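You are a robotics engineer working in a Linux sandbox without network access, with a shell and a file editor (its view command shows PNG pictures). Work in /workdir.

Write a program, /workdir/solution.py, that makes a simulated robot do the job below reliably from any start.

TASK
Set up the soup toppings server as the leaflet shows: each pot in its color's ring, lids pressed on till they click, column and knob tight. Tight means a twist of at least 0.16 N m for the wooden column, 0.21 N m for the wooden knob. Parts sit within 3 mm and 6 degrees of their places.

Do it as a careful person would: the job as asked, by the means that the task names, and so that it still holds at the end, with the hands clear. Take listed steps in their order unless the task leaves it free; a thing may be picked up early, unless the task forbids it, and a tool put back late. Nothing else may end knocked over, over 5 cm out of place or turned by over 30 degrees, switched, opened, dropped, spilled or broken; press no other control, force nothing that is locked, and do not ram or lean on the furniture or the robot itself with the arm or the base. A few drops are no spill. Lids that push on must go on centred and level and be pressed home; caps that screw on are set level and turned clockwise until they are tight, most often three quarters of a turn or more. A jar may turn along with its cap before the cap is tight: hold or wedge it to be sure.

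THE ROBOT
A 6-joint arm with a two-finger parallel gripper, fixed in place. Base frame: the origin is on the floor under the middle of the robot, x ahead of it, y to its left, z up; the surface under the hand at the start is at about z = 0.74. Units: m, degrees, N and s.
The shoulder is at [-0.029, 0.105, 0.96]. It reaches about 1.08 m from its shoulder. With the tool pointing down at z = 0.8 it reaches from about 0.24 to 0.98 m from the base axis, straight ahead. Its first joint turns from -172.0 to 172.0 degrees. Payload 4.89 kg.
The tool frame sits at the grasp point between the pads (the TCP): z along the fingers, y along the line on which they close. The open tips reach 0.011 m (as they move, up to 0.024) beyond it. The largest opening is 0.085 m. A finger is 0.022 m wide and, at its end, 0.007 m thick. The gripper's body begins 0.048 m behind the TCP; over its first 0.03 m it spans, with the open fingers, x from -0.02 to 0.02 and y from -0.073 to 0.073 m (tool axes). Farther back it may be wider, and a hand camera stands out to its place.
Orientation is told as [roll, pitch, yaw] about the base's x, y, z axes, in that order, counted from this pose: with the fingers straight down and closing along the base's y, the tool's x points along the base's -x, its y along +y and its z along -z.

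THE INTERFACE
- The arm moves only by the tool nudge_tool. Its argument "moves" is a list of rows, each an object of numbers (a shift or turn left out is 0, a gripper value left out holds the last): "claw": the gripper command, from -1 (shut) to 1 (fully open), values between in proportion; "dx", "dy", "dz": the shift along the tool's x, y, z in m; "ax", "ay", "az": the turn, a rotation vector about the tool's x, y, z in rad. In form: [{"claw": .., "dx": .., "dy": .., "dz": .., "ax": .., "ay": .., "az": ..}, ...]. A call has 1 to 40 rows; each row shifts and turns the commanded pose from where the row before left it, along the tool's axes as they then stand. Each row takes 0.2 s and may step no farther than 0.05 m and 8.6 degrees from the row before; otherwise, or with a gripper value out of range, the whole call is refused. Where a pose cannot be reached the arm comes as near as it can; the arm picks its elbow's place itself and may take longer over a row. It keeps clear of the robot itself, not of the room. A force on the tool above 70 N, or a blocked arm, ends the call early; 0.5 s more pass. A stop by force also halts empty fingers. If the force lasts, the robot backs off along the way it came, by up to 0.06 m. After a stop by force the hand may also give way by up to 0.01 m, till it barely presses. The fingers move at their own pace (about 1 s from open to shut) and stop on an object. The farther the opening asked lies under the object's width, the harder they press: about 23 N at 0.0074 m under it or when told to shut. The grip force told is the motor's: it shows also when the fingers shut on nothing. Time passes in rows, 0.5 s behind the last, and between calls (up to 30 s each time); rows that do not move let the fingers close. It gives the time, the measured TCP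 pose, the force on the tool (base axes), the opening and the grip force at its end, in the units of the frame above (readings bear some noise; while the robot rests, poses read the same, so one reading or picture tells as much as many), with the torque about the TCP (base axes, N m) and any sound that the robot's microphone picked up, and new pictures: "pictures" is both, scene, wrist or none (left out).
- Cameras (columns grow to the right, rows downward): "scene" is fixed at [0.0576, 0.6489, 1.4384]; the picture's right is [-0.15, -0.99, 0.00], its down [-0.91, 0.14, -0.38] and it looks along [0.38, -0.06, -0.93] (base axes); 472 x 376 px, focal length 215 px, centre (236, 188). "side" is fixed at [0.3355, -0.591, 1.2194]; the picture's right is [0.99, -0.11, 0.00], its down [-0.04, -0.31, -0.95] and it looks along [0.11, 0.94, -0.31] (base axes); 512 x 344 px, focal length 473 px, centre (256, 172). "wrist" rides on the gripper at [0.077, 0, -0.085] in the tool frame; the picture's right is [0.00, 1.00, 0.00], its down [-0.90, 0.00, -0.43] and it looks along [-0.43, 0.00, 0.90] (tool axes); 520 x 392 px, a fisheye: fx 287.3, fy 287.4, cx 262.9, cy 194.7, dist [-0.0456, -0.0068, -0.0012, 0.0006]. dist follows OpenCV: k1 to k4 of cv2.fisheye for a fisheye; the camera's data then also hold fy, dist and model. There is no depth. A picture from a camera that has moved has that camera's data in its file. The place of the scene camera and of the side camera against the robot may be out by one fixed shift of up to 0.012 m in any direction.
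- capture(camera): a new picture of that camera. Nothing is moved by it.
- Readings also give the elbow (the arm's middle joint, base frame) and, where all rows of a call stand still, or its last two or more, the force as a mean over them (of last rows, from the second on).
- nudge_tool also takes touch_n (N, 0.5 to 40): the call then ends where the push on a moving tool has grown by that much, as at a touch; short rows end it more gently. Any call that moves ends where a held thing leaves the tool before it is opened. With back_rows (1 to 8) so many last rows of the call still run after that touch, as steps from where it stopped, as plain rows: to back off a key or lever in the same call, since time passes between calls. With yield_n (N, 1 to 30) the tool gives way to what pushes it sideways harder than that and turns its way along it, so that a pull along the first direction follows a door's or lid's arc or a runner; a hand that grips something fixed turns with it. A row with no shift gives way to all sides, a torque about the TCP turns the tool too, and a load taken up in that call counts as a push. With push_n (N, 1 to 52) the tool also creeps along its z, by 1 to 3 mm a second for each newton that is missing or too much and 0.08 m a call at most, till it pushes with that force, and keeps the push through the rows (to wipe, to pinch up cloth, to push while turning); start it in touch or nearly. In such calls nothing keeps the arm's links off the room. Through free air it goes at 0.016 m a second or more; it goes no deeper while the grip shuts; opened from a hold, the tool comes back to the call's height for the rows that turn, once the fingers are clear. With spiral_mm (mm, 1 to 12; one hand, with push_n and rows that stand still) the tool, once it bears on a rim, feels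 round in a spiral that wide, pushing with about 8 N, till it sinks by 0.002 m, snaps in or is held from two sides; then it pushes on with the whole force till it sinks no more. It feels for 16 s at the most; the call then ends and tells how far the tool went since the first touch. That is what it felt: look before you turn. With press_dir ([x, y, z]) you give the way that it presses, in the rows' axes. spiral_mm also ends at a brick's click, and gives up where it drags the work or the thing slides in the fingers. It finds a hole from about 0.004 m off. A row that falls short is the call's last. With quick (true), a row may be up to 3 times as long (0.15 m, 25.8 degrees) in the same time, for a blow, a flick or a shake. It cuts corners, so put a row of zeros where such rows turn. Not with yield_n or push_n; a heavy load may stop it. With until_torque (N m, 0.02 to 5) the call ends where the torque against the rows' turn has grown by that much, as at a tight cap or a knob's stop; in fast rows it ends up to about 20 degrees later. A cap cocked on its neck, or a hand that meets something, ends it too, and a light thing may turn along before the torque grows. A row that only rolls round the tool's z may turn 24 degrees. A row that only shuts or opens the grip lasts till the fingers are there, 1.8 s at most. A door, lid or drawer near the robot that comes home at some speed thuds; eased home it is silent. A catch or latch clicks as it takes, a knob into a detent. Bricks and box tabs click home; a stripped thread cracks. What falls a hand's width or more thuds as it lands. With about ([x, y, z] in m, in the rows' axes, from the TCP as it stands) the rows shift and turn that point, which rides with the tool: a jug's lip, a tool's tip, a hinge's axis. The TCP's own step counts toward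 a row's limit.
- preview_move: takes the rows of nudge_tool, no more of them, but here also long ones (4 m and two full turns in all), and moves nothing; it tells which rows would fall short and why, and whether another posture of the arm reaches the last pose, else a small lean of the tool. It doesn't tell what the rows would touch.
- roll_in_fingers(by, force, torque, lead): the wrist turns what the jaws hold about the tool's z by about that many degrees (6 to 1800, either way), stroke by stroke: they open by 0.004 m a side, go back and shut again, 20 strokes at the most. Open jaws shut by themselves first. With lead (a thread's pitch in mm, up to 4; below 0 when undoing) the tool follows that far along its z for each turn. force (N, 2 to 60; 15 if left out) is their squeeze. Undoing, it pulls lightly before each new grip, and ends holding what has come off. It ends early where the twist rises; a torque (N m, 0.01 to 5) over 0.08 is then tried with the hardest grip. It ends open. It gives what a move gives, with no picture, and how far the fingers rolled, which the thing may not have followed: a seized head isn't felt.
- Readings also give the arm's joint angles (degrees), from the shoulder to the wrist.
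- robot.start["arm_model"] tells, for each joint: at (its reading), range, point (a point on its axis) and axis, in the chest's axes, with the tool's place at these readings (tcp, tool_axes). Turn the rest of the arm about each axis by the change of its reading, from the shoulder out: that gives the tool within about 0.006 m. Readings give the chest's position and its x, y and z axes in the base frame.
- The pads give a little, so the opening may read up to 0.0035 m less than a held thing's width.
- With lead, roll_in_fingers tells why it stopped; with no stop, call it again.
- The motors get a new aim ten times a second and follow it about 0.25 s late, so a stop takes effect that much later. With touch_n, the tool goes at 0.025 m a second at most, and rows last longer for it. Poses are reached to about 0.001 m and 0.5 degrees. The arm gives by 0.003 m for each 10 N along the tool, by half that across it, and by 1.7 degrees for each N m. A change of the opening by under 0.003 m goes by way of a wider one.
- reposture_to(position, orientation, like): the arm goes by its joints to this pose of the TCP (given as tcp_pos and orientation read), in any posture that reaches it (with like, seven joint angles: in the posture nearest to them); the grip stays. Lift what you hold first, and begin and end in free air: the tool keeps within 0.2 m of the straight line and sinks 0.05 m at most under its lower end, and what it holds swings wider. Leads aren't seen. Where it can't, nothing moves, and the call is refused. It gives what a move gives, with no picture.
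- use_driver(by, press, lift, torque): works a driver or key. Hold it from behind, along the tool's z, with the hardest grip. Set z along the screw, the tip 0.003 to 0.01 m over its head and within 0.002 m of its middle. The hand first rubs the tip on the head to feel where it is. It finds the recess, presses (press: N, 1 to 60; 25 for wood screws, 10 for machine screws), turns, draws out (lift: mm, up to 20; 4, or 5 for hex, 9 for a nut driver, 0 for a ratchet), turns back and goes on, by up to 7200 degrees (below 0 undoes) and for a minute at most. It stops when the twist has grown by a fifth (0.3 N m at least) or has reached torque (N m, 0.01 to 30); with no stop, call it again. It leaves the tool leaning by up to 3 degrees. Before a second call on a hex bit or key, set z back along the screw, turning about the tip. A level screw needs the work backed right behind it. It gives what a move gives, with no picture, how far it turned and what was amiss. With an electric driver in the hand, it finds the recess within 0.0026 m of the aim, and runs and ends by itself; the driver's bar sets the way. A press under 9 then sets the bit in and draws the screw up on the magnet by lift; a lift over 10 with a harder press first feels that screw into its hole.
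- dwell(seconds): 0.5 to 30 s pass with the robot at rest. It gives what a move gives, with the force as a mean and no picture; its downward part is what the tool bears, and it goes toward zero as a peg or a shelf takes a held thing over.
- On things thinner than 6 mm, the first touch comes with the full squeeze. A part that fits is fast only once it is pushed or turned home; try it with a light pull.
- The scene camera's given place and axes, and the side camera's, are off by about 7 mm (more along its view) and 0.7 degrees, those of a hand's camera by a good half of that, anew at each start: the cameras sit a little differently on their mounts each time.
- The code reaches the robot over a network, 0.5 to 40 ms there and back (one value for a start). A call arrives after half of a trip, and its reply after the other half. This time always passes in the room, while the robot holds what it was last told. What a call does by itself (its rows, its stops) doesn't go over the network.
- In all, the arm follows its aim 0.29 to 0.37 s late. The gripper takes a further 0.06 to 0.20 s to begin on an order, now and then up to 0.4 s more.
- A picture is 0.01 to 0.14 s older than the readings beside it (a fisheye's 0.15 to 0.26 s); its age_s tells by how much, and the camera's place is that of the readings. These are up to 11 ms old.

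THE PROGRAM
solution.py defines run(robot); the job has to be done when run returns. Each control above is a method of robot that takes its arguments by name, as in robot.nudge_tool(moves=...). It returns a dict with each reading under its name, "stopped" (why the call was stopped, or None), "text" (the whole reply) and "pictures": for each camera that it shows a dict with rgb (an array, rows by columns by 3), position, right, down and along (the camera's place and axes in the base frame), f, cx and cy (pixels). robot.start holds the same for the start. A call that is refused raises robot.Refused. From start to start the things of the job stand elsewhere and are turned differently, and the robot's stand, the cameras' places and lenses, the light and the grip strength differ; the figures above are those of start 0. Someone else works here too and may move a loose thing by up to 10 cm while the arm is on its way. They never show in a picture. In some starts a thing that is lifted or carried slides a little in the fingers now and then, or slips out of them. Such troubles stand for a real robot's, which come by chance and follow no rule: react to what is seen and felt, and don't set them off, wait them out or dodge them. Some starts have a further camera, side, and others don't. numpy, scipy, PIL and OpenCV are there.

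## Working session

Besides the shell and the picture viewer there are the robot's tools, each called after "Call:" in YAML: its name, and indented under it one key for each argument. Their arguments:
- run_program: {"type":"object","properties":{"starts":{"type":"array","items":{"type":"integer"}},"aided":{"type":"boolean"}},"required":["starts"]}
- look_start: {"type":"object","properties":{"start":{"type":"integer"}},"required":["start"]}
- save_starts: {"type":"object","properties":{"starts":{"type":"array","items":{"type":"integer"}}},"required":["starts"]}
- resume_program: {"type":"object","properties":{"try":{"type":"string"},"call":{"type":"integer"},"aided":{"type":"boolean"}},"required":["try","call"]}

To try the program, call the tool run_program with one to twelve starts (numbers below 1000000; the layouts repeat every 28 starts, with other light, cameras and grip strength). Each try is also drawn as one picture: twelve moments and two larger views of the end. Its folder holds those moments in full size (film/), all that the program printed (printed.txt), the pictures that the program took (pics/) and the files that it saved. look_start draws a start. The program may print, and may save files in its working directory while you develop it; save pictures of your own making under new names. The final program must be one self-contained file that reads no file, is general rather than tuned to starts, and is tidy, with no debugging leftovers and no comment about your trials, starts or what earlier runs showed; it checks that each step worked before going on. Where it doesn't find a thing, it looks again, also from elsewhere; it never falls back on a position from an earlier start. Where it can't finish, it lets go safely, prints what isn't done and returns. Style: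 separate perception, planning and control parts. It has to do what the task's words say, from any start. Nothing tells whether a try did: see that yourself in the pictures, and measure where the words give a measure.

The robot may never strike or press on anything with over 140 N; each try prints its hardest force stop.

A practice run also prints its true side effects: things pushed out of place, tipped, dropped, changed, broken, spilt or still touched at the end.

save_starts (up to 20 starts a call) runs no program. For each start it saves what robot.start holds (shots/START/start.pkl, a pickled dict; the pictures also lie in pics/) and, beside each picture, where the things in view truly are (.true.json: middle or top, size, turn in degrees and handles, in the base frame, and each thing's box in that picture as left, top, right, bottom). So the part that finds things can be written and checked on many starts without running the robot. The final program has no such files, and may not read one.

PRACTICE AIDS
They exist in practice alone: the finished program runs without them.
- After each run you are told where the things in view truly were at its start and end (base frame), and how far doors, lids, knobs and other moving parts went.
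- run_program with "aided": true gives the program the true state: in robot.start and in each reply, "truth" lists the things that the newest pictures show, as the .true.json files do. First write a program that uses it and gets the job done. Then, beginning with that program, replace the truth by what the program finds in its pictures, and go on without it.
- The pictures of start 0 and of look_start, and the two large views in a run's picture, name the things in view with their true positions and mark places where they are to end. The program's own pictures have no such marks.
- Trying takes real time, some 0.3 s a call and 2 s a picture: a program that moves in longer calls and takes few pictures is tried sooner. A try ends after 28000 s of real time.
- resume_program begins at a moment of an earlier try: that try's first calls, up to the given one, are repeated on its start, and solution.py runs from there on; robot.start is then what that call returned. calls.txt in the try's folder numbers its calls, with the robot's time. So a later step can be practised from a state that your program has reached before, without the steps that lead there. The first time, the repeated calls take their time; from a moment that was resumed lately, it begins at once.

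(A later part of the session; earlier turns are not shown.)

View /workdir/v/v1.png

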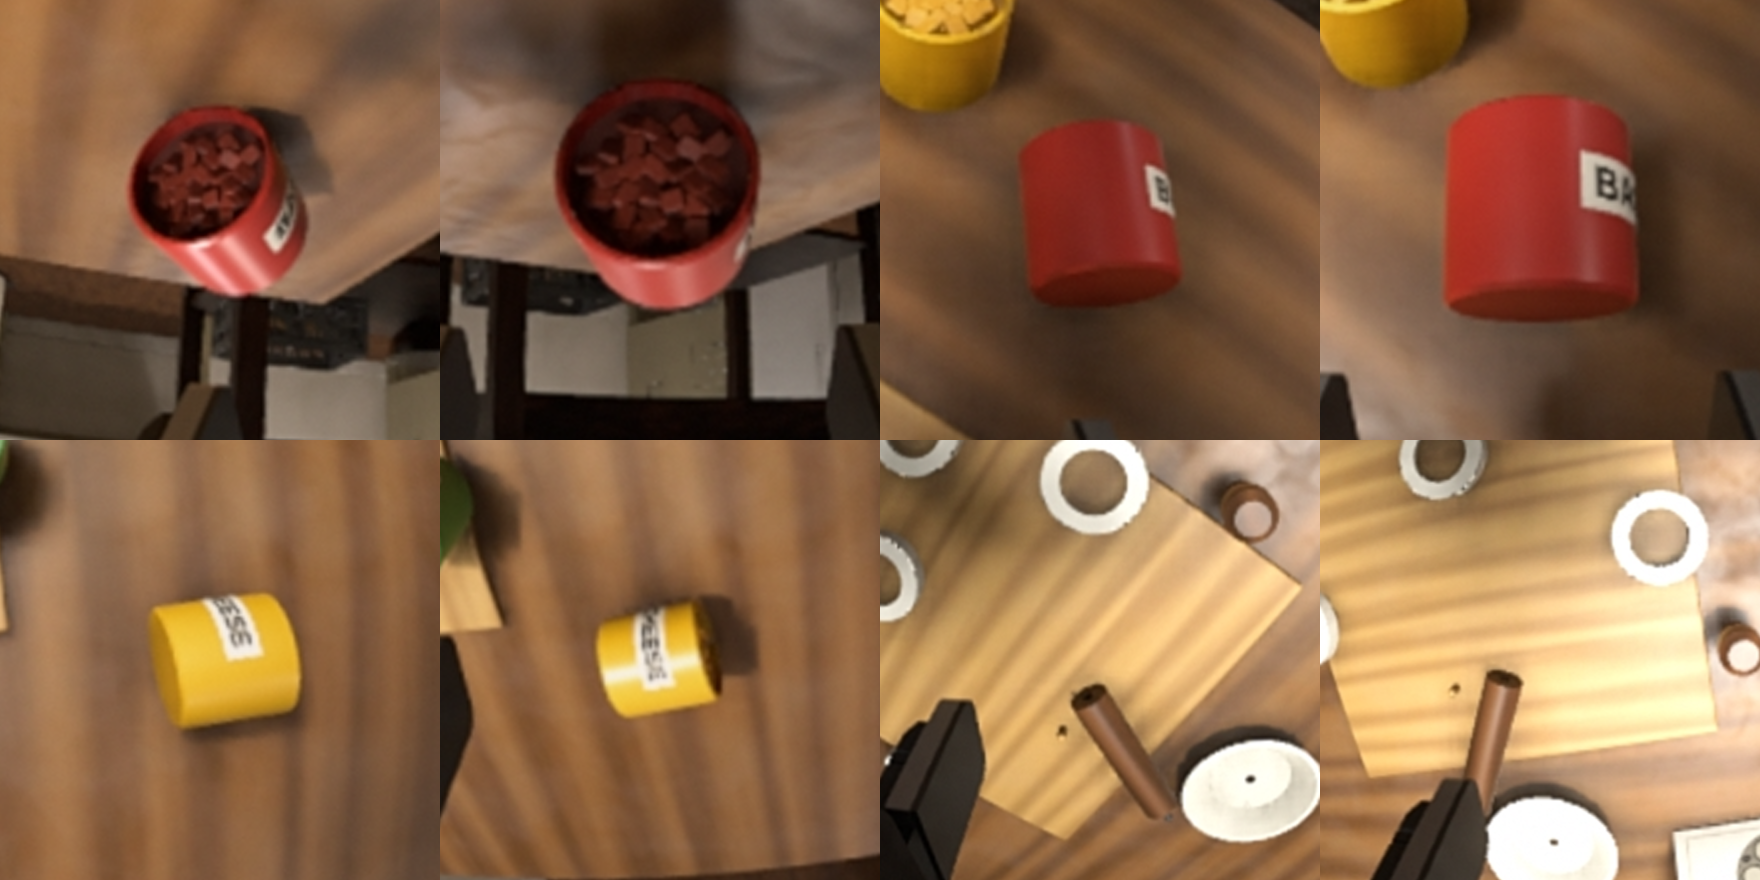

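```bash
cd /workdir; wc -l src/*.py; cat src/a_head.py src/b_geometry.py src/c_parts.py
```

```text
    21 src/a_head.py
   177 src/b_geometry.py
   142 src/c_parts.py
   255 src/d_camera.py
   540 src/e_find.py
    81 src/g_kinematics.py
   275 src/h_planner.py
   114 src/i_control.py
   143 src/k_lookout.py
   470 src/m_task.py
  2218 total
"""Assembles the soup toppings server in the leaflet's order.

Parts of this file:
  geometry     poses and the shapes of the parts
  perception   finding and measuring the parts in the pictures
  planning     grasps, view points and clearances
  control      arm and gripper moves
  task         the assembly steps, each with its checks

Lengths are in metres, angles in degrees, poses are 4 x 4 matrices in the base frame.
"""
import copy
import dataclasses
import functools
import itertools

import cv2
import numpy as np
from scipy.optimize import linear_sum_assignment
from scipy.spatial.transform import Rotation


# ======================================================================================
# Geometry
# ======================================================================================

UP = np.array([0.0, 0.0, 1.0])


def unit(v):
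    v = np.asarray(v, float)
    return v / np.maximum(np.linalg.norm(v, axis=-1, keepdims=True), 1e-12)


def wrap(angle, period=360.0):
    return (angle + period / 2) % period - period / 2


def heading(angle):
    return np.array([np.cos(np.radians(angle)), np.sin(np.radians(angle)), 0.0])


def bearing(v):
    return float(np.degrees(np.arctan2(v[1], v[0])))


def angle_between(a, b):
    return float(np.degrees(np.arccos(np.clip(unit(a) @ unit(b), -1, 1))))


def frame(position=(0, 0, 0), axes=None):
    pose = np.eye(4)
    pose[:3, 3] = position
    if axes is not None:
        pose[:3, :3] = axes
    return pose


def shift(x=0.0, y=0.0, z=0.0):
    return frame((x, y, z))


def turn(axis, angle):
    return frame(axes=Rotation.from_euler(axis, angle, degrees=True).as_matrix())


def swing(a, b):
    """The smallest rotation matrix that takes direction a to direction b."""
    return Rotation.from_rotvec(unit(np.cross(a, b)) * np.radians(angle_between(a, b))).as_matrix()


def inverse(pose):
    return frame(-pose[:3, :3].T @ pose[:3, 3], pose[:3, :3].T)


def apply(pose, points):
    return np.asarray(points, float) @ pose[:3, :3].T + pose[:3, 3]


def place_of(pose):
    return pose[:3, 3].copy()


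def tilt_of(pose):
    return angle_between(pose[:3, 2], UP)


def lean_of(pose):
    """How far the pose's z is from the vertical, either way up."""
    return abs(wrap(tilt_of(pose), 180))


def yaw_of(pose):
    return bearing(pose[:3, 0])


def moved(pose, offset):
    """The pose shifted along the base's axes."""
    return frame(pose[:3, 3] + offset, pose[:3, :3])


def flat_distance(a, b):
    return float(np.hypot(*(np.asarray(a)[:2] - np.asarray(b)[:2])))


def circle(radius, height=0.0, count=24):
    return np.array([radius * heading(360 * i / count) + height * UP for i in range(count)])


class Shape:
    """A solid of revolution, given by its outline (radius, height) in millimetres.

    rims are the outline's corners that show as circles; sides are the outline's
    segments that show as silhouettes. Both default to all of them. A shape that is
    not opaque only bounds a slimmer thing, and is taken to hide nothing.
    """

    CELL = 0.00025
    MARGIN = 0.1

    def __init__(self, outline, rims=None, sides=None, opaque=True):
        self.outline, self.opaque = np.array(outline, float) / 1000, opaque
        count = len(outline)
        self.rims = [i for i in range(count) if outline[i][0] > 0] if rims is None else rims
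        rising = [i for i in range(count - 1) if outline[i + 1][1] > outline[i][1] and outline[i][0] > 0]
        self.sides = rising if sides is None else sides
        self.radius, self.height = self.outline.max(axis=0)
        self.foot = self.outline[:, 1].min()
        self.hull = np.concatenate([circle(r, h, 16) for r, h in self.outline])
        cells = (self.outline - (0, self.foot - self.MARGIN)) / self.CELL
        air = np.ones((cells.max(axis=0) + self.MARGIN / self.CELL)[::-1].astype(int), np.uint8)
        cv2.fillPoly(air, [np.round(cells * 16).astype(np.int32)], 0, shift=4)
        self.field = cv2.distanceTransform(air, cv2.DIST_L2, cv2.DIST_MASK_PRECISE) * self.CELL

    @property
    def overturned(self):
        """The solid's pose when it is turned upside down in its own place."""
        return shift(z=self.height + self.foot) @ turn("x", 180)

    def distance(self, points):
        """How far points in the solid's own frame are from it: 0 inside, MARGIN or more if far."""
        r = (np.hypot(points[..., 0], points[..., 1]) / self.CELL + 0.5).astype(int)
        h = ((points[..., 2] - self.foot + self.MARGIN) / self.CELL + 0.5).astype(int)
        rows, cols = self.field.shape
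        return self.field[np.clip(h, 0, rows - 1), np.minimum(r, cols - 1)]

    def hides(self, points, eye):
        """Which points the solid hides from the eye (all in the solid's own frame)."""
        rays = unit(eye - points)
        middle = np.array([0, 0, (self.height + self.foot) / 2])
        reach = np.hypot(self.radius, self.height - middle[2])
        along = np.sum((middle - points) * rays, axis=1)
        half = np.sqrt(np.maximum(reach ** 2 - np.sum((middle - points) ** 2, axis=1) + along ** 2, 0))
        near = (half > 0) & (along + half > 0) & self.opaque
        start = np.maximum(along - half, 0)[near, None]
        steps = start + ((along + half)[near, None] - start) * np.linspace(0, 1, 48) ** 1.4
        hidden = np.zeros(len(points), bool)
        hidden[near] = self.distance(points[near, None] + steps[..., None] * rays[near, None]).min(axis=1) == 0
        return hidden

    def edges(self, eye, spacing):
        """Points on the edges as seen from the eye, with their tangents and outward directions."""
        found = []
        for i in self.rims:
            r, h = self.outline[i]
            a = np.linspace(0, 2 * np.pi, max(12, int(2 * np.pi * r / spacing)), endpoint=False)
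            radial = np.c_[np.cos(a), np.sin(a), 0 * a]
            before = unit(self.outline[i] - self.outline[i - 1])
            after = unit(self.outline[(i + 1) % len(self.outline)] - self.outline[i])
            out_h, out_r = unit(before + after) * (-1, 1)
            found.append((r * radial + h * UP, np.cross(UP, radial), out_r * radial + abs(out_h) * UP))
        for i in self.sides:
            (r0, h0), (r1, h1) = self.outline[i], self.outline[i + 1]
            slope = (r1 - r0) / (h1 - h0)
            cosine = (r0 + slope * (eye[2] - h0)) / max(np.hypot(eye[0], eye[1]), 1e-9)
            count = int(np.hypot(r1 - r0, h1 - h0) / spacing)
            if abs(cosine) > 0.95 or count < 1:
                continue
            h = h0 + (h1 - h0) * (np.arange(count)[:, None] + 0.5) / count
            for sign in (-1, 1):
                radial = heading(bearing(eye) + sign * np.degrees(np.arccos(cosine)))
                ones = np.ones((count, 1))
                found.append(((r0 + slope * (h - h0)) * radial + h * UP,
                              ones * unit(slope * radial + UP), ones * unit(radial - slope * UP)))
        return [np.concatenate(column) for column in zip(*found)]


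def tube(inner, outer, height, **options):
    return Shape([(inner, 0), (outer, 0), (outer, height), (inner, height)], **options)


def body_of(shape):
    """A body is a list of shapes, each with its pose in the body."""
    return [(shape, np.eye(4))]


def solids_of(body, pose):
    return [(shape, pose @ local) for shape, local in body]


# ======================================================================================
# The parts and the scene
# ======================================================================================

# The server's frame lies in the middle of its top, with x toward the yellow ring.
# In the leaflet the pots' labels face its -y, and the spoons' bowls spread along its x.
TABLE_GUESS = 0.74
BOARD = 0.008
SLAB_HEIGHT = 0.022
SLAB = Shape([(0, -22), (113, -22), (113, -1), (112.2, 0), (0, 0)], rims=[3], sides=[])
STUD = Shape([(0, 0), (2.5, 0), (2.5, 10), (0, 10)], rims=[], sides=[])
RING = tube(26, 29.3, 10)
SOCKET = tube(6.2, 8.5, 28, rims=[2, 3])
RING_PLACES = [shift(*0.0732 * heading(60 * i)) for i in range(6)]
SOCKET_PLACES = [shift(*0.0982 * heading(90 + 120 * i)) for i in range(3)]
SERVER = body_of(SLAB) + body_of(STUD) + [(RING, p) for p in RING_PLACES] + [(SOCKET, p) for p in SOCKET_PLACES]
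HUES = {"yellow": 42, "green": 112, "red": 359, "blue": 216, "orange": 22, "purple": 288}

# Each part's frame lies in the middle of its foot.
SHAPES = {
    "pot": Shape([(0, 0), (25, 0), (24.9, 46.2), (22.6, 47.5), (22.6, 42), (0, 42)], rims=[1, 2, 3], sides=[1]),
    "lid": Shape([(26, 0), (29.3, 0), (29.3, 1), (29.3, 9), (28.5, 9.7), (17.5, 9.7), (17.5, 8), (26, 8)],
                 rims=[2, 4, 5], sides=[2]),
    "column": Shape([(0, 0), (12, 0), (12, 105), (2.5, 105), (2.5, 121), (0, 121)], rims=[1, 2, 4]),
    "dish": Shape([(3.3, 0), (34, 0), (50.2, 22), (46, 22), (30, 4), (3.3, 4)], rims=[2, 5], sides=[]),
    "knob": Shape([(0, 0), (9, 0), (9, 20), (14, 27), (14, 41), (9, 46), (0, 46)], rims=[1, 3, 4, 5]),
    "spoon": Shape([(0, 0), (4.4, 0), (4.4, 66), (2, 68), (2, 84), (11.5, 93), (11.5, 106), (0, 115)],
                   rims=[1], sides=[1, 3], opaque=False),
}
COUNTS = {"pot": 6, "lid": 6, "dish": 1, "column": 1, "spoon": 3, "knob": 1}
RING_PLAY = 0.001
LID_SEAT = 0.0402
STACK_SEATS = {"column": 0.0, "dish": 0.105, "knob": 0.109}
THREAD_PITCH = 0.001
HOLDER = tube(6.3, 8.8, 28, rims=[1, 2, 3], sides=[1])
LABEL_ARC = 118.0
BOWL_CENTRE, BOWL_RADII = np.array([0, -0.0023, 0.1003]), np.array([0.011, 0.0041, 0.015])

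# The leaflet's frame lies in the middle of its lower edge, with x pointing behind it.
LEAFLET_WIDTH, LEAFLET_LENGTH = 0.42, 0.305
LEAFLET_SLOPE = turn("y", 29.0)[:3, 2]


@dataclasses.dataclass(eq=False)
class Part:
    kind: str
    pose: np.ndarray
    colour: str = ""
    views: list = dataclasses.field(default_factory=list)
    match: float = 0.0
    in_holder: bool = False
    placed: bool = False
    strayed: bool = False    # it has been found elsewhere, and may be either way up

    @property
    def name(self):
        return f"{self.colour} {self.kind}".strip()

    @property
    def shape(self):
        return SHAPES[self.kind]

    @property
    def body(self):
        return body_of(self.shape) + (body_of(HOLDER) if self.in_holder else [])

    @property
    def middle(self):
        return apply(self.pose, self.shape.height / 2 * UP)

    @property
    def lowest(self):
        return apply(self.pose, self.shape.hull)[:, 2].min()

    @property
    def lying(self):
        return lean_of(self.pose) > 45

    @property
    def upside_down(self):
        return tilt_of(self.pose) > 135


@dataclasses.dataclass
class Scene:
    """What is known of the things on the table."""
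    server: np.ndarray
    leaflet: np.ndarray = None
    parts: list = dataclasses.field(default_factory=list)
    holders: list = dataclasses.field(default_factory=list)      # where spoons have been taken from
    clearings: list = dataclasses.field(default_factory=list)    # where broad parts have stood level

    @property
    def table(self):
        return self.server[2, 3] - SLAB_HEIGHT

    def all_of(self, kind):
        return [part for part in self.parts if part.kind == kind]

    def loose(self, kind):
        return [part for part in self.all_of(kind) if not part.placed]

    def move_server(self, pose):
        for part in self.parts:
            if part.placed:
                part.pose = pose @ inverse(self.server) @ part.pose
        self.server = pose

    def solids(self, without=None):
        found = solids_of(SERVER, self.server)
        for part in self.parts:
            if part is not without:
                found += solids_of(part.body, part.pose)
        return found + [(HOLDER, pose) for pose in self.holders]

    def leaflet_distance(self, points):
        """How far points are from the leaflet, which stands like a tent."""
        if self.leaflet is None:
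            return np.full(points.shape[:-1], np.inf)
        x, y, z = np.moveaxis(apply(inverse(self.leaflet), points), -1, 0)
        back, _, top = LEAFLET_LENGTH * LEAFLET_SLOPE
        face = (np.abs(x - back) - back) * LEAFLET_SLOPE[2] + z * LEAFLET_SLOPE[0]
        return np.hypot(np.maximum(np.maximum(face, z - top), 0), np.maximum(np.abs(y) - LEAFLET_WIDTH / 2, 0))


def fingertip_reach(opening):
    """How far the fingertips stand beyond the TCP; they advance as the linkage closes."""
    return float(np.interp(opening, [0, 0.024, 0.049, 0.058, 0.07, 0.085],
                           [0.0243, 0.0240, 0.0212, 0.0193, 0.0162, 0.0108]))


def gripper_boxes(opening):
    """Boxes (low corner, high corner) in the tool frame that cover what the gripper hides."""
    half, tip = opening / 2, fingertip_reach(opening)
    boxes = [((-0.038, -0.04, -0.14), (0.038, 0.04, -0.095)), ((-0.021, -0.073, -0.095), (0.021, 0.073, -0.05))]
    for y0, y1, x, z0, z1 in ((half + 0.0005, half + 0.009, 0.012, tip - 0.04, tip + 0.001),
                              (half + 0.002, half + 0.016, 0.012, tip - 0.04, tip - 0.006),
                              (half * 0.7, half + 0.033, 0.017, -0.06, tip - 0.038)):
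        boxes += [((-x, y0, z0), (x, y1, z1)), ((-x, -y1, z0), (x, -y0, z1))]
    return np.array(boxes)
```

```bash
cd /workdir; cat src/d_camera.py src/e_find.py | head -c 29000
```

```text
# ======================================================================================
# Perception: cameras and edge fitting
# ======================================================================================

class View:
    """One picture with its camera. For the hand camera, mount corrects the camera's given pose."""

    def __init__(self, picture, tool=None, opening=None, mount=None):
        self.rgb = np.asarray(picture["rgb"])
        self.image = cv2.GaussianBlur(self.rgb.astype(np.float32), (0, 0), 0.6)
        axes = np.array([picture["right"], picture["down"], picture["along"]], float).T
        self.given = frame(picture["position"], Rotation.from_matrix(axes).as_matrix())
        self.mount = np.eye(4) if mount is None else mount
        self.focal = np.array([picture["f"], picture.get("fy", picture["f"])], float)
        self.centre = np.array([picture["cx"], picture["cy"]], float)
        self.dist = picture["dist"] if picture.get("model") == "fisheye" else None
        self.tool, self.opening = tool, opening

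    def free(self):
        """The pixels that show the room, not the gripper or the lens's rim."""
        rows, cols = self.rgb.shape[:2]
        pixels = np.mgrid[:rows:4, :cols:4][::-1].transpose(1, 2, 0) + 1.5
        free = self.in_picture(pixels, 2) & ~self.behind_gripper(self.eye + self.rays(pixels))
        free = cv2.erode(free.astype(np.float32), np.ones((3, 3)))
        return cv2.resize(free, (cols, rows), interpolation=cv2.INTER_NEAREST)

    def masked(self, solids):
        """This view without the pixels that the solids cover."""
        view = copy.copy(self)
        view.free = self.free.copy()
        for shape, pose in solids:
            pixels = self.project(apply(pose, shape.hull))
            if self.in_picture(pixels).any():
                cv2.fillConvexPoly(view.free, cv2.convexHull(pixels.astype(np.int32)), 0)
        return view

    def from_tool(self):
        """This view with the tool's frame in place of the base frame."""
        view = copy.copy(self)
        view.given, view.tool = inverse(self.tool) @ self.given, np.eye(4)
        return view

    @property
    def pose(self):
        return self.given @ self.mount

    @property
    def eye(self):
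        return place_of(self.pose)

    def _bend(self, theta):
        square = theta * theta
        k = self.dist
        return 1 + square * (k[0] + square * (k[1] + square * (k[2] + square * k[3])))

    def project(self, points):
        q = apply(inverse(self.pose), points)
        if self.dist is None:
            scale = 1 / np.maximum(q[..., 2], 1e-3)
        else:
            r = np.maximum(np.hypot(q[..., 0], q[..., 1]), 1e-9)
            theta = np.minimum(np.arctan2(r, q[..., 2]), 1.6)
            scale = theta * self._bend(theta) / r
        return self.centre + self.focal * q[..., :2] * scale[..., None]

    def rays(self, pixels):
        xy = (np.asarray(pixels, float) - self.centre) / self.focal
        if self.dist is None:
            depth = np.ones(xy.shape[:-1])
        else:
            bent = np.maximum(np.linalg.norm(xy, axis=-1), 1e-9)
            theta = bent
            for _ in range(8):
                theta = bent / self._bend(theta)
            depth = bent / np.tan(theta)
        return unit(np.concatenate([xy, depth[..., None]], axis=-1)) @ self.pose[:3, :3].T

    def on_level(self, pixels, z):
        """Where the pixels' rays meet the level plane at height z."""
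        rays = self.rays(pixels)
        return self.eye + rays * ((z - self.eye[2]) / np.minimum(rays[..., 2:], -1e-3))

    def in_picture(self, pixels, margin=4):
        rows, cols = self.rgb.shape[:2]
        inside = ((pixels >= margin) & (pixels <= (cols - 1 - margin, rows - 1 - margin))).all(axis=-1)
        if self.dist is not None:
            inside &= np.linalg.norm(pixels - self.centre, axis=-1) < 0.98 * self.focal[0] - margin
        return inside

    def behind_gripper(self, points):
        """Which points the gripper hides."""
        hidden = np.zeros(points.shape[:-1], bool)
        if self.tool is None:
            return hidden
        to_tool = inverse(self.tool)
        eye = apply(to_tool, self.eye)
        spans = apply(to_tool, points) - eye
        spans = np.where(np.abs(spans) < 1e-9, 1e-9, spans)
        for low, high in gripper_boxes(self.opening):
            a, b = (low - eye) / spans, (high - eye) / spans
            enter, leave = np.minimum(a, b).max(axis=-1), np.maximum(a, b).min(axis=-1)
            hidden |= (enter < leave) & (enter < 1) & (leave > 0)
        return hidden

    def shows(self, points, margin=4):
        return self.in_picture(self.project(points), margin) & ~self.behind_gripper(points)

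    def sample(self, pixels, image=None):
        """The picture's values at any array of pixel positions."""
        image = self.image if image is None else image
        flat = pixels.reshape(-1, 2).astype(np.float32)
        grid = np.zeros((len(flat) // 1024 + 1, 1024, 2), np.float32)
        grid.reshape(-1, 2)[:len(flat)] = flat
        values = cv2.remap(image, grid, None, cv2.INTER_LINEAR, borderMode=cv2.BORDER_REPLICATE)
        return values.reshape((-1,) + image.shape[2:])[:len(flat)].reshape(pixels.shape[:-1] + image.shape[2:])


def visible_edges(body, pose, view, others=(), spacing=0.002):
    """The edge points of a body (shapes with their poses in it) that the view shows, with tangents."""
    solids = solids_of(body, pose)
    points, tangents, outward = [], [], []
    for shape, where in solids:
        if shape.rims or shape.sides:
            p, t, n = shape.edges(apply(inverse(where), view.eye), spacing)
            points.append(apply(where, p))
            tangents.append(t @ where[:3, :3].T)
            outward.append(n @ where[:3, :3].T)
    points, tangents, outward = map(np.concatenate, (points, tangents, outward))
    keep = view.shows(points)
    lifted = points + 0.0005 * outward
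    for shape, where in solids + list(others):
        back = inverse(where)
        keep[keep] = ~shape.hides(apply(back, lifted[keep]), apply(back, view.eye))
    return points[keep], tangents[keep]


class EdgeProbe:
    """The colour edges that cross the normals of a body's projected outline in one view."""

    STEP = 0.5

    def __init__(self, view, points, tangents, reach, contrast):
        self.view, self.points = view, points
        pixels = view.project(points)
        along = unit(view.project(points + 1e-4 * tangents) - pixels)
        normals = along[:, ::-1] * (1, -1)
        # Pixels that an edge moves along its normal for each metre that its point moves.
        self.gain = np.stack([np.sum((view.project(points + 1e-4 * axis) - pixels) * normals, axis=1)
                              for axis in np.eye(3)], axis=1) / 1e-4
        self.steps = np.arange(-reach, reach + self.STEP / 2, self.STEP)
        wide = np.arange(-reach - 1, reach + 1 + self.STEP / 2, self.STEP)
        line = pixels[:, None] + wide[None, :, None] * normals[:, None]
        left, middle, right = (view.sample(line + side * along[:, None]) for side in (-1.2, 0, 1.2))
        mean = (left + middle + right) / 3
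        light = np.sqrt(np.clip(mean[:, 1:-1].mean(axis=2), 30, None) / 120)
        across = np.linalg.norm(mean[:, 2:] - mean[:, :-2], axis=2) / light
        askew = np.linalg.norm(right - left, axis=2)[:, 1:-1] / 2.4 / light
        a, b, c = across[:, :-2], across[:, 1:-1], across[:, 2:]
        peak = (b >= a) & (b > c)
        self.offsets = self.steps + self.STEP * np.where(peak, (a - c) / np.minimum(a - 2 * b + c, -1e-6) / 2, 0)
        clear = np.maximum(b - 1.5 * askew[:, 1:-1], 0)
        self.strength = np.where(peak, clear ** 2 / (clear ** 2 + contrast ** 2), 0)
        self.strength *= np.sqrt(b / np.maximum(b.max(axis=1, keepdims=True), 1e-6)) * 0.5 + 0.5

    def pull(self, offsets, blur):
        """Toward which offset each point is drawn from its present one, and how firmly."""
        weights = self.strength * np.exp(-0.5 * ((self.offsets - offsets[:, None]) / blur) ** 2)
        total = weights.sum(axis=1)
        return (weights * self.offsets).sum(axis=1) / (total + 1e-9), total / (total + 0.25)

    def support(self, offsets, blur):
        """The mean edge strength for each row of candidate offsets."""
        kernel = np.exp(-0.5 * ((self.offsets[:, None] - self.steps[None, :, None]) / blur) ** 2)
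        table = (kernel * self.strength[:, None]).max(axis=2)
        index = np.round((offsets - self.steps[0]) / self.STEP).astype(int)
        inside = (index >= 0) & (index < len(self.steps))
        return (table[np.arange(len(table)), np.clip(index, 0, len(self.steps) - 1)] * inside).sum(axis=-1)


def nudged(pose, change):
    """The pose shifted by change[:3] and turned about its origin by the rotation vector change[3:]."""
    return frame(place_of(pose) + change[:3], Rotation.from_rotvec(change[3:]).as_matrix() @ pose[:3, :3])


def edge_probes(body, pose, views, reach, others=(), contrast=10.0, spacing=0.002):
    probes = []
    for view in views:
        points, tangents = visible_edges(body, pose, view, others, spacing)
        if len(points) > 3:
            probes.append(EdgeProbe(view, points, tangents, reach, contrast))
    return probes


def edge_score(body, pose, views, blur=0.9, **options):
    """The share of the body's outline that lies on edges of the pictures."""
    probes = edge_probes(body, pose, views, np.ceil(2 * blur + 1), **options)
    total = sum(len(p.points) for p in probes)
    return sum(p.support(np.zeros(len(p.points)), blur) for p in probes) / max(total, 30)


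def fit_edges(body, pose, views, spread, blurs=(2.5, 1.5, 1.0, 0.7), mount_spread=None, prior=None, **options):
    """Moves the body onto the pictures' edges; returns its pose.

    spread is how far the pose may be from the prior: x, y, z in metres, then the turns about them
    in degrees. With mount_spread (metres, degrees) the views' camera mount is fitted too.
    """
    sigma = np.r_[spread[:3], np.radians(spread[3:])]
    if mount_spread is not None:
        sigma = np.r_[sigma, [mount_spread[0]] * 3, [np.radians(mount_spread[1])] * 3]
    stiffness = 1 / np.maximum(sigma, 1e-7) ** 2
    prior = pose if prior is None else prior
    for blur in blurs:
        probes = edge_probes(body, pose, views, np.ceil(2.5 * blur + 1), **options)
        if not probes:
            break
        jacobians = []
        for p in probes:
            columns = [p.gain, np.cross(p.points - place_of(pose), p.gain)]
            if mount_spread is not None:
                axes = p.view.given[:3, :3]
                columns += [-p.gain @ axes, -np.cross(p.points - p.view.eye, p.gain) @ axes]
            jacobians.append(np.hstack(columns))
        away = np.r_[place_of(pose) - place_of(prior), Rotation.from_matrix(pose[:3, :3] @ prior[:3, :3].T).as_rotvec()]
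        if mount_spread is not None:
            mount = views[0].mount
            away = np.r_[away, place_of(mount), Rotation.from_matrix(mount[:3, :3]).as_rotvec()]
        change = np.zeros(len(sigma))
        for _ in range(10):
            normal, right = np.diag(stiffness), -stiffness * away
            for p, jacobian in zip(probes, jacobians):
                target, weight = p.pull(jacobian @ change, blur)
                weighted = jacobian.T * weight / (2.0 + blur ** 2)
                normal, right = normal + weighted @ jacobian, right + weighted @ target
            change = np.linalg.solve(normal, right)
        pose = nudged(pose, change[:6])
        if mount_spread is not None:
            mount = nudged(views[0].mount, change[6:])
            for view in views:
                view.mount = mount
    return pose


def slide_search(body, pose, views, span, step=0.001, axes=np.eye(3)[:2], blur=1.2, **options):
    """The body's pose after the best shift along the given axes, each by up to span."""
    nearest = min(np.linalg.norm(view.eye - place_of(pose)) / view.focal[0] for view in views)
    probes = edge_probes(body, pose, views, np.ceil(1.5 * span / nearest + 2), **options)
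    ticks = np.arange(-span, span + step / 2, step)
    shifts = np.array(list(itertools.product(ticks, repeat=len(axes)))) @ axes
    if not probes:
        return pose
    score = sum(p.support(shifts @ p.gain.T, blur) for p in probes)
    return moved(pose, shifts[np.argmax(score)])



# ======================================================================================
# Perception: finding and measuring the things
# ======================================================================================

def ramp(values, low, high):
    return np.clip((values - low) / (high - low), 0, 1)


def to_hsv(rgb):
    """Hue in degrees, saturation and value from 0 to 1."""
    flat = np.asarray(rgb, np.float32).reshape(-1, 1, 3) / 255
    return np.moveaxis(cv2.cvtColor(flat, cv2.COLOR_RGB2HSV).reshape(np.shape(rgb)), -1, 0)


def chroma(rgb):
    """The colour without its brightness."""
    levels = np.log(rgb + 8)
    return levels - levels.mean(axis=-1, keepdims=True)


def paleness(rgb):
    _, saturation, value = to_hsv(rgb)
    return ramp(saturation, 0.36, 0.22) * ramp(value, 0.15, 0.3)


def tint(rgb, colour):
    """How much each pixel has the colour's hue."""
    hue, saturation, _ = to_hsv(rgb)
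    width = {"yellow": 10, "orange": 9, "red": 12}.get(colour, 30)
    return np.exp(-0.5 * (wrap(hue - HUES[colour]) / width) ** 2) * ramp(saturation, 0.12, 0.4)


def wood_colour(view):
    rgb = view.image[::5, ::5][view.free[::5, ::5] > 0]
    hue, saturation, value = to_hsv(rgb)
    wood = (hue > 10) & (hue < 45) & (saturation > 0.3) & (saturation < 0.75) & (value > 0.2)
    return np.median(rgb[wood] if wood.sum() > 20 else rgb, axis=0)


def relative_levels(view):
    """The logarithm of each pixel's colour over that of the table's wood."""
    return np.log((view.image + 8) / (wood_colour(view) + 8)).astype(np.float32)


def vividness(view):
    hue, _, value = to_hsv(view.image)
    white = paleness(view.image) * ramp(value, 0.45, 0.65) * ramp(np.abs(wrap(hue - HUES["purple"])), 60, 90)
    apart = np.linalg.norm(chroma(view.image) - chroma(wood_colour(view)), axis=2)
    return ramp(apart, 0.12, 0.35) * (1 - white)


def whiteness(view):
    return relative_levels(view)[..., 2]


def darkness(view):
    """How much darker each pixel is than the wood round it."""
    grey = np.array([0.3, 0.59, 0.11])
    around = np.minimum(cv2.medianBlur((view.rgb @ grey).astype(np.uint8), 51), 1.15 * wood_colour(view) @ grey)
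    return ramp(np.log((around + 8) / (view.image @ grey + 8)), 0.05, 0.6)


def dark_wood(view):
    """How much each pixel is both darker and redder than the wood round it; a shadow is only darker."""
    red, green, _ = cv2.split(cv2.GaussianBlur(view.image, (0, 0), 1.0) + 4)
    ratio = np.clip(300 * np.log(red / green), 0, 255).astype(np.uint8)
    return np.sqrt(darkness(view) * ramp((ratio.astype(float) - cv2.medianBlur(ratio, 51)) / 300, 0.01, 0.11))


@functools.lru_cache(maxsize=32)
def woodiness(view):
    apart = np.linalg.norm(chroma(view.image) - chroma(wood_colour(view)), axis=2)
    return ramp(relative_levels(view).mean(axis=2), -0.9, -0.6) * ramp(apart, 0.4, 0.25)


class Plan:
    """A square grid on the table, onto which pictures are laid as if seen from above."""

    COARSE = 8

    def __init__(self, centre, half, cell=0.0025):
        self.cell = cell
        count = int(np.ceil(2 * half / cell / self.COARSE))
        ticks = (np.arange(count) - (count - 1) / 2) * cell * self.COARSE
        self.coarse = np.stack(np.meshgrid(centre[0] + ticks, centre[1] + ticks), axis=-1)
        self.xy = self.fine(self.coarse)

    def fine(self, values):
        return cv2.resize(values.astype(np.float32), None, fx=self.COARSE, fy=self.COARSE)

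    def lay(self, view, image, z):
        """The image's values on the level z, and how well the view shows each cell."""
        points = np.dstack([self.coarse, np.full(self.coarse.shape[:2], z)])
        pixels = self.fine(view.project(points))
        steepness = self.fine(unit(points - view.eye)[..., 2] ** 4)
        return (cv2.remap(image.astype(np.float32), pixels, None, cv2.INTER_LINEAR),
                cv2.remap(view.free, pixels, None, cv2.INTER_NEAREST) * steepness)

    def offsets(self, radius):
        """The places (x, y, 0) of a kernel's cells."""
        size = int(radius / self.cell) + 2
        y, x = np.mgrid[-size:size + 1, -size:size + 1] * self.cell
        return np.dstack([x, y, 0 * x])

    @staticmethod
    def _filter(values, kernel):
        return cv2.filter2D(values.astype(np.float32), -1, kernel.astype(np.float32), borderType=cv2.BORDER_CONSTANT)

    def mosaic(self, views, images, z):
        """The images laid on the level z: their weighted sum and the sum of the weights."""
        laid = [self.lay(view, image, z) for view, image in zip(views, images)]
        return sum(values * weight for values, weight in laid), sum(weight for _, weight in laid)

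    def mean(self, mosaic, kernel):
        """The mosaic's mean over the kernel's area round every cell."""
        return self._filter(mosaic[0], kernel) / (self._filter(mosaic[1], kernel) + 0.03 * kernel.sum())

    def band(self, inner, outer):
        radius = np.linalg.norm(self.offsets(outer), axis=2)
        return (radius >= inner) & (radius <= outer)

    def quarters(self, inner, outer):
        x, y, _ = np.moveaxis(self.offsets(outer), 2, 0)
        return [self.band(inner, outer) & side for side in (x >= abs(y), -x >= abs(y), y >= abs(x), -y >= abs(x))]

    def circle_votes(self, views, images, z, size):
        """How much of a circle round each cell runs along edges of the pictures."""
        straight = diagonal = weight = 0
        for view, image in zip(views, images):
            values, w = self.lay(view, image, z)
            gx, gy = cv2.Sobel(values, -1, 1, 0, scale=1 / 8), cv2.Sobel(values, -1, 0, 1, scale=1 / 8)
            xx, yy, xy = (np.einsum("ijk,ijk->ij", a, b) for a, b in ((gx, gx), (gy, gy), (gx, gy)))
            scale = w / (xx + yy + 0.06 ** 2)
            straight, diagonal, weight = straight + (xx - yy) * scale, diagonal + 2 * xy * scale, weight + w
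        x, y, _ = np.moveaxis(self.offsets(size + self.cell), 2, 0)
        radius, angle = np.hypot(x, y), np.arctan2(y, x)
        kernel = np.exp(-0.5 * ((radius - size) / (0.6 * self.cell)) ** 2)
        kernel /= kernel.sum()
        votes = self._filter(straight, kernel * np.cos(2 * angle)) + self._filter(diagonal, kernel * np.sin(2 * angle))
        return votes / (self._filter(weight, kernel) + 0.15)

    def peaks(self, score, apart, least, count):
        """The cells with the highest scores, best first."""
        left, found = score.copy(), []
        while len(found) < count and left.max() > least:
            found.append(np.unravel_index(np.argmax(left), left.shape))
            left[np.linalg.norm(self.xy - self.xy[found[-1]], axis=-1) < apart] = -np.inf
        return found


RING_TOPS = np.array([apply(place, circle(0.0277, 0.008)) for place in RING_PLACES])


def ring_tints(pose, view):
    """How much of each ring has its own colour in the picture."""
    points = apply(pose, RING_TOPS)
    rgb, seen = view.sample(view.project(points)), view.shows(points)
    return np.array([np.mean(tint(rgb[i], colour) * seen[i]) for i, colour in enumerate(HUES)])


def find_server(view, table):
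    """The server's rough pose from one picture, with a score; (None, 0) where it does not show."""
    plan = Plan(view.on_level(view.centre, table), 0.8, 0.004)
    pale = plan.mosaic([view], [paleness(view.image)], table + SLAB_HEIGHT)
    contrast = plan.mean(pale, plan.band(0, 0.11)) - plan.mean(pale, plan.band(0.122, 0.145))
    best = None, 0.0
    for cell in plan.peaks(contrast, 0.08, 0.15, 5):
        pose = shift(*plan.xy[cell], table + SLAB_HEIGHT)
        for step, yaws in ((0.0, range(0, 360, 6)), (0.006, (-6, 0, 6)), (0.003, (-3, 0, 3)), (0.0015, (-1, 0, 1))):
            shifts = set(itertools.product((-step, 0, step), (-step, 0, step), (0,)))
            pose = max((moved(pose, s) @ turn("z", yaw) for s in sorted(shifts) for yaw in yaws),
                       key=lambda p: ring_tints(p, view).sum())
        score = float(np.sort(ring_tints(pose, view))[:4].mean())
        if score > best[1]:
            best = pose, score
    return best


def showing(views, server):
    """The views that show most of the server."""
    return [view for view in views if view.shows(apply(server, circle(SLAB.radius))).mean() > 0.6]


def fit_server(server, views, others):
    """The server's pose fitted to the views from a rough one."""
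    server = slide_search(SERVER, server, views, 0.016, step=0.002, blur=2.5, spacing=0.004, others=others)
    return fit_edges(SERVER, server, views, (0.01, 0.01, 0, 0, 0, 3), (4, 2.5, 1.5, 1), spacing=0.004, others=others)


def calibrate(server, views):
    """The server's pose and the hand camera's mount, fitted to views from several sides."""
    server = fit_edges(SERVER, server, views, (0.01, 0.01, 0.005, 0, 0, 3), blurs=(6, 4), spacing=0.004)
    server = fit_edges(SERVER, server, views, (0.01, 0.01, 0.01, 0, 0, 3), blurs=(4, 2.5, 1.5, 1, 0.7),
                       mount_spread=(0.004, 0.5), spacing=0.003)
    return server, views[0].mount


def server_is_at(server, view, others):
    """Whether a close view shows the server at this pose."""
    pose = fit_edges(SERVER, server, [view], (0.003, 0.003, 0, 0, 0, 2), (4, 2, 1), spacing=0.003, others=others)
    match = edge_score(SERVER, pose, [view], spacing=0.003, others=others)
    print("SERVER", np.round(place_of(inverse(server) @ pose) * 1000, 1), round(wrap(yaw_of(pose) - yaw_of(server)), 2), round(match, 2))
    return match > 0.25 and np.linalg.norm(apply(pose, RING_TOPS) - apply(server, RING_TOPS), axis=2).max() < 0.002


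def find_leaflet(views, server, facing):
    """The pose of the leaflet that stands somewhere behind the server."""
    images = [(paleness(view.image) * ramp(whiteness(view), 0.3, 0.6)).astype(np.float32) for view in views]

    def score(poses, inset):
        half = LEAFLET_WIDTH / 2
        lower = [(np.array([0, y, 0]), LEAFLET_SLOPE) for y in np.linspace(-0.9 * half, 0.9 * half, 8)]
        sides = [(s * LEAFLET_SLOPE + (0, side * half, 0), np.array([0, -side, 0]))
                 for s in (0.02, 0.05, 0.08) for side in (-1, 1)]
        points = np.array([[p + inset * inward, p - inset * inward] for p, inward in lower + sides])
        points = np.einsum("nij,pkj->npki", poses[:, :3, :3], points) + poses[:, None, None, :3, 3]
        total = count = 0
        for view, image in zip(views, images):
            pixels = view.project(points)
            values, seen = view.sample(pixels, image), view.sample(pixels, view.free).min(axis=2)
            seen *= view.in_picture(pixels).all(axis=2)
            total, count = total + (values[..., 0] - values[..., 1]) * seen, count + seen
        return (total / (count + 0.3)).mean(axis=1)

    pose = shift(*server[:2, 3], server[2, 3] - SLAB_HEIGHT) @ turn("z", facing) @ shift(0.28)
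    for step, counts, twist, turns in ((0.02, (9, 11), 5.0, 6), (0.007, (3, 3), 1.5, 3), (0.002, (4, 4), 0.4, 4)):
        grid = itertools.product(*(range(-n, n + 1) for n in counts + (turns,)))
        twists = {k: turn("z", k * twist) for k in range(-turns, turns + 1)}
        poses = np.array([pose @ shift(i * step, j * step) @ twists[k] for i, j, k in grid])
        pose = poses[np.argmax(score(poses, step + 0.002))]
    return pose


@dataclasses.dataclass
class Look:
    """How a kind of part stands out from the table."""
    feature: object
    bands: list               # height, the band that has the feature, and the bands that have not
    rim: tuple = ()           # radius and height of a clear circle
    may_lean: bool = False    # it may rest with one side on a board's edge
    may_lie: bool = True      # it may lie on its side
    may_flip: bool = False    # its outline tells when it is upside down
    contrast: float = 10.0    # the colour step that makes an edge
    match: float = 0.33       # the least share of its outline that must lie on edges


LOOKS = {
    "pot": Look(vividness, [(0.015, (0, 0.022), (0.035, 0.05)), (0.045, (0, 0.024), (0.03, 0.045))],
                (0.025, 0.0475), may_lean=True),
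    "lid": Look(whiteness, [(0.011, (0.019, 0.027), (0, 0.013), (0.034, 0.042))],
                (0.029, 0.010), may_lean=True, may_lie=False, may_flip=True, match=0.4),
    "dish": Look(whiteness, [(0.02, (0, 0.045), (0.056, 0.07))],
                 (0.05, 0.022), may_lean=True, may_lie=False, may_flip=True, match=0.42),
    "column": Look(dark_wood, [(h, (0, 0.01), (0.018, 0.032)) for h in (0.015, 0.04, 0.065, 0.09)]),
    "spoon": Look(dark_wood, [(h, (0, 0.007), (0.012, 0.022)) for h in (0.01, 0.022)], match=0.3),
    "knob": Look(dark_wood, [(0.01, (0, 0.009), (0.018, 0.03)), (0.03, (0, 0.013), (0.02, 0.032))],
                 (0.014, 0.036), may_flip=True, contrast=5.0, match=0.36),
}


def free_cells(kind, views, plan, scene, without):
    """Where on the table a part of this kind may be, given the known things."""
    size = SHAPES[kind].radius
    wood = plan.mosaic(views, [woodiness(view) for view in views], scene.table)
    free = plan.mean(wood, plan.band(size + 0.004, size + 0.05)) > 0.3
    free &= scene.leaflet_distance(np.dstack([plan.xy, np.full(free.shape, scene.table)])) > 0.01
    for shape, pose in scene.solids(without):
        free &= np.linalg.norm(plan.xy - apply(pose, shape.height / 2 * UP)[:2], axis=2) > shape.radius + 0.006
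    return free


def spot_standing(kind, views, plan, table, allowed, count):
    """Rough poses where the pictures suggest a standing part of this kind, best first."""
    look = LOOKS[kind]
    features = [look.feature(view) for view in views]
    contrasts = []
    for height, inside, *outside in look.bands:
        mosaic = plan.mosaic(views, features, table + BOARD / 2 + height)
        areas = [plan.band(*band) for band in outside] if look.rim else plan.quarters(*outside[0])
        around = np.max([plan.mean(mosaic, area) for area in areas], axis=0)
        contrasts.append(np.clip(plan.mean(mosaic, plan.band(*inside)) - around, 0, 1))
    score = (np.mean(contrasts, axis=0) + np.min(contrasts, axis=0)) / 2
    if look.rim:
        levels = [relative_levels(view) for view in views]
        radius, height = look.rim
        votes = np.max([plan.circle_votes(views, levels, table + foot + height, radius) for foot in (0, BOARD)], axis=0)
        score = np.sqrt(cv2.dilate(score, np.ones((3, 3))) * np.maximum(votes, 0))
    return [shift(*plan.xy[cell], table + BOARD / 2) for cell in plan.peaks(score * allowed, 0.03, 0.1, count)]


def spot_lying(kind, views, plan, table, allowed, count):
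    """The same for a part that lies on its side."""
    shape = SHAPES[kind]
    level = table + BOARD / 2 + shape.radius
    mosaic = plan.mosaic(views, [LOOKS[kind].feature(view) for view in views], level)
    offsets = plan.offsets(np.hypot(shape.height / 2, shape.radius) + 0.015)
    stances = [turn("z", yaw) @ turn("y", 90) @ shift(z=-shape.height / 2) for yaw in range(0, 360, 20)]
    contrasts = []
    for stance in stances:
        gap = shape.distance(apply(inverse(stance), offsets))
        contrasts.append(plan.mean(mosaic, gap < 0.001) - plan.mean(mosaic, (gap > 0.004) & (gap < 0.014)))
    score, best = np.max(contrasts, axis=0), np.argmax(contrasts, axis=0)
    return [shift(*plan.xy[cell], level) @ stances[best[cell]] for cell in plan.peaks(score * allowed, 0.03, 0.2, count)]


def best_views(part, views, count=5):
    """The nearest of the views that show the part."""
    shown = [view for view in views if view.shows(part.middle, 12)]
    return sorted(shown, key=lambda view: np.linalg.norm(view.eye - part.middle))[:count]


def neighbours(part, solids, reach=0.13):
    return [(shape, pose) for shape, pose in solids if flat_distance(place_of(pose), part.middle) < reach + shape.radius]


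def fit_options(part, others):
    return dict(others=neighbours(part, others), contrast=LOOKS[part.kind].contrast,
                spacing=0.002 if part.shape.radius > 0.02 else 0.0012)


def blurs_for(part, views, reach=0.004):
    """Blurs, in pixels, for a fit that starts up to reach away."""
    widest = max(reach * view.focal[0] / np.linalg.norm(view.eye - part.middle) for view in views)
    return np.geomspace(np.clip(widest, 3.0, 9.0), 0.8, 5 if widest > 5 else 4)


def measure_standing(part, views, others, level_enough):
    options, blurs = fit_options(part, others), blurs_for(part, views)
    top = shift(z=part.shape.height)
    straighten = swing(part.pose[:3, 2], -UP if part.upside_down else UP)
    upright = frame(place_of(part.pose @ top), straighten @ part.pose[:3, :3]) @ 
```

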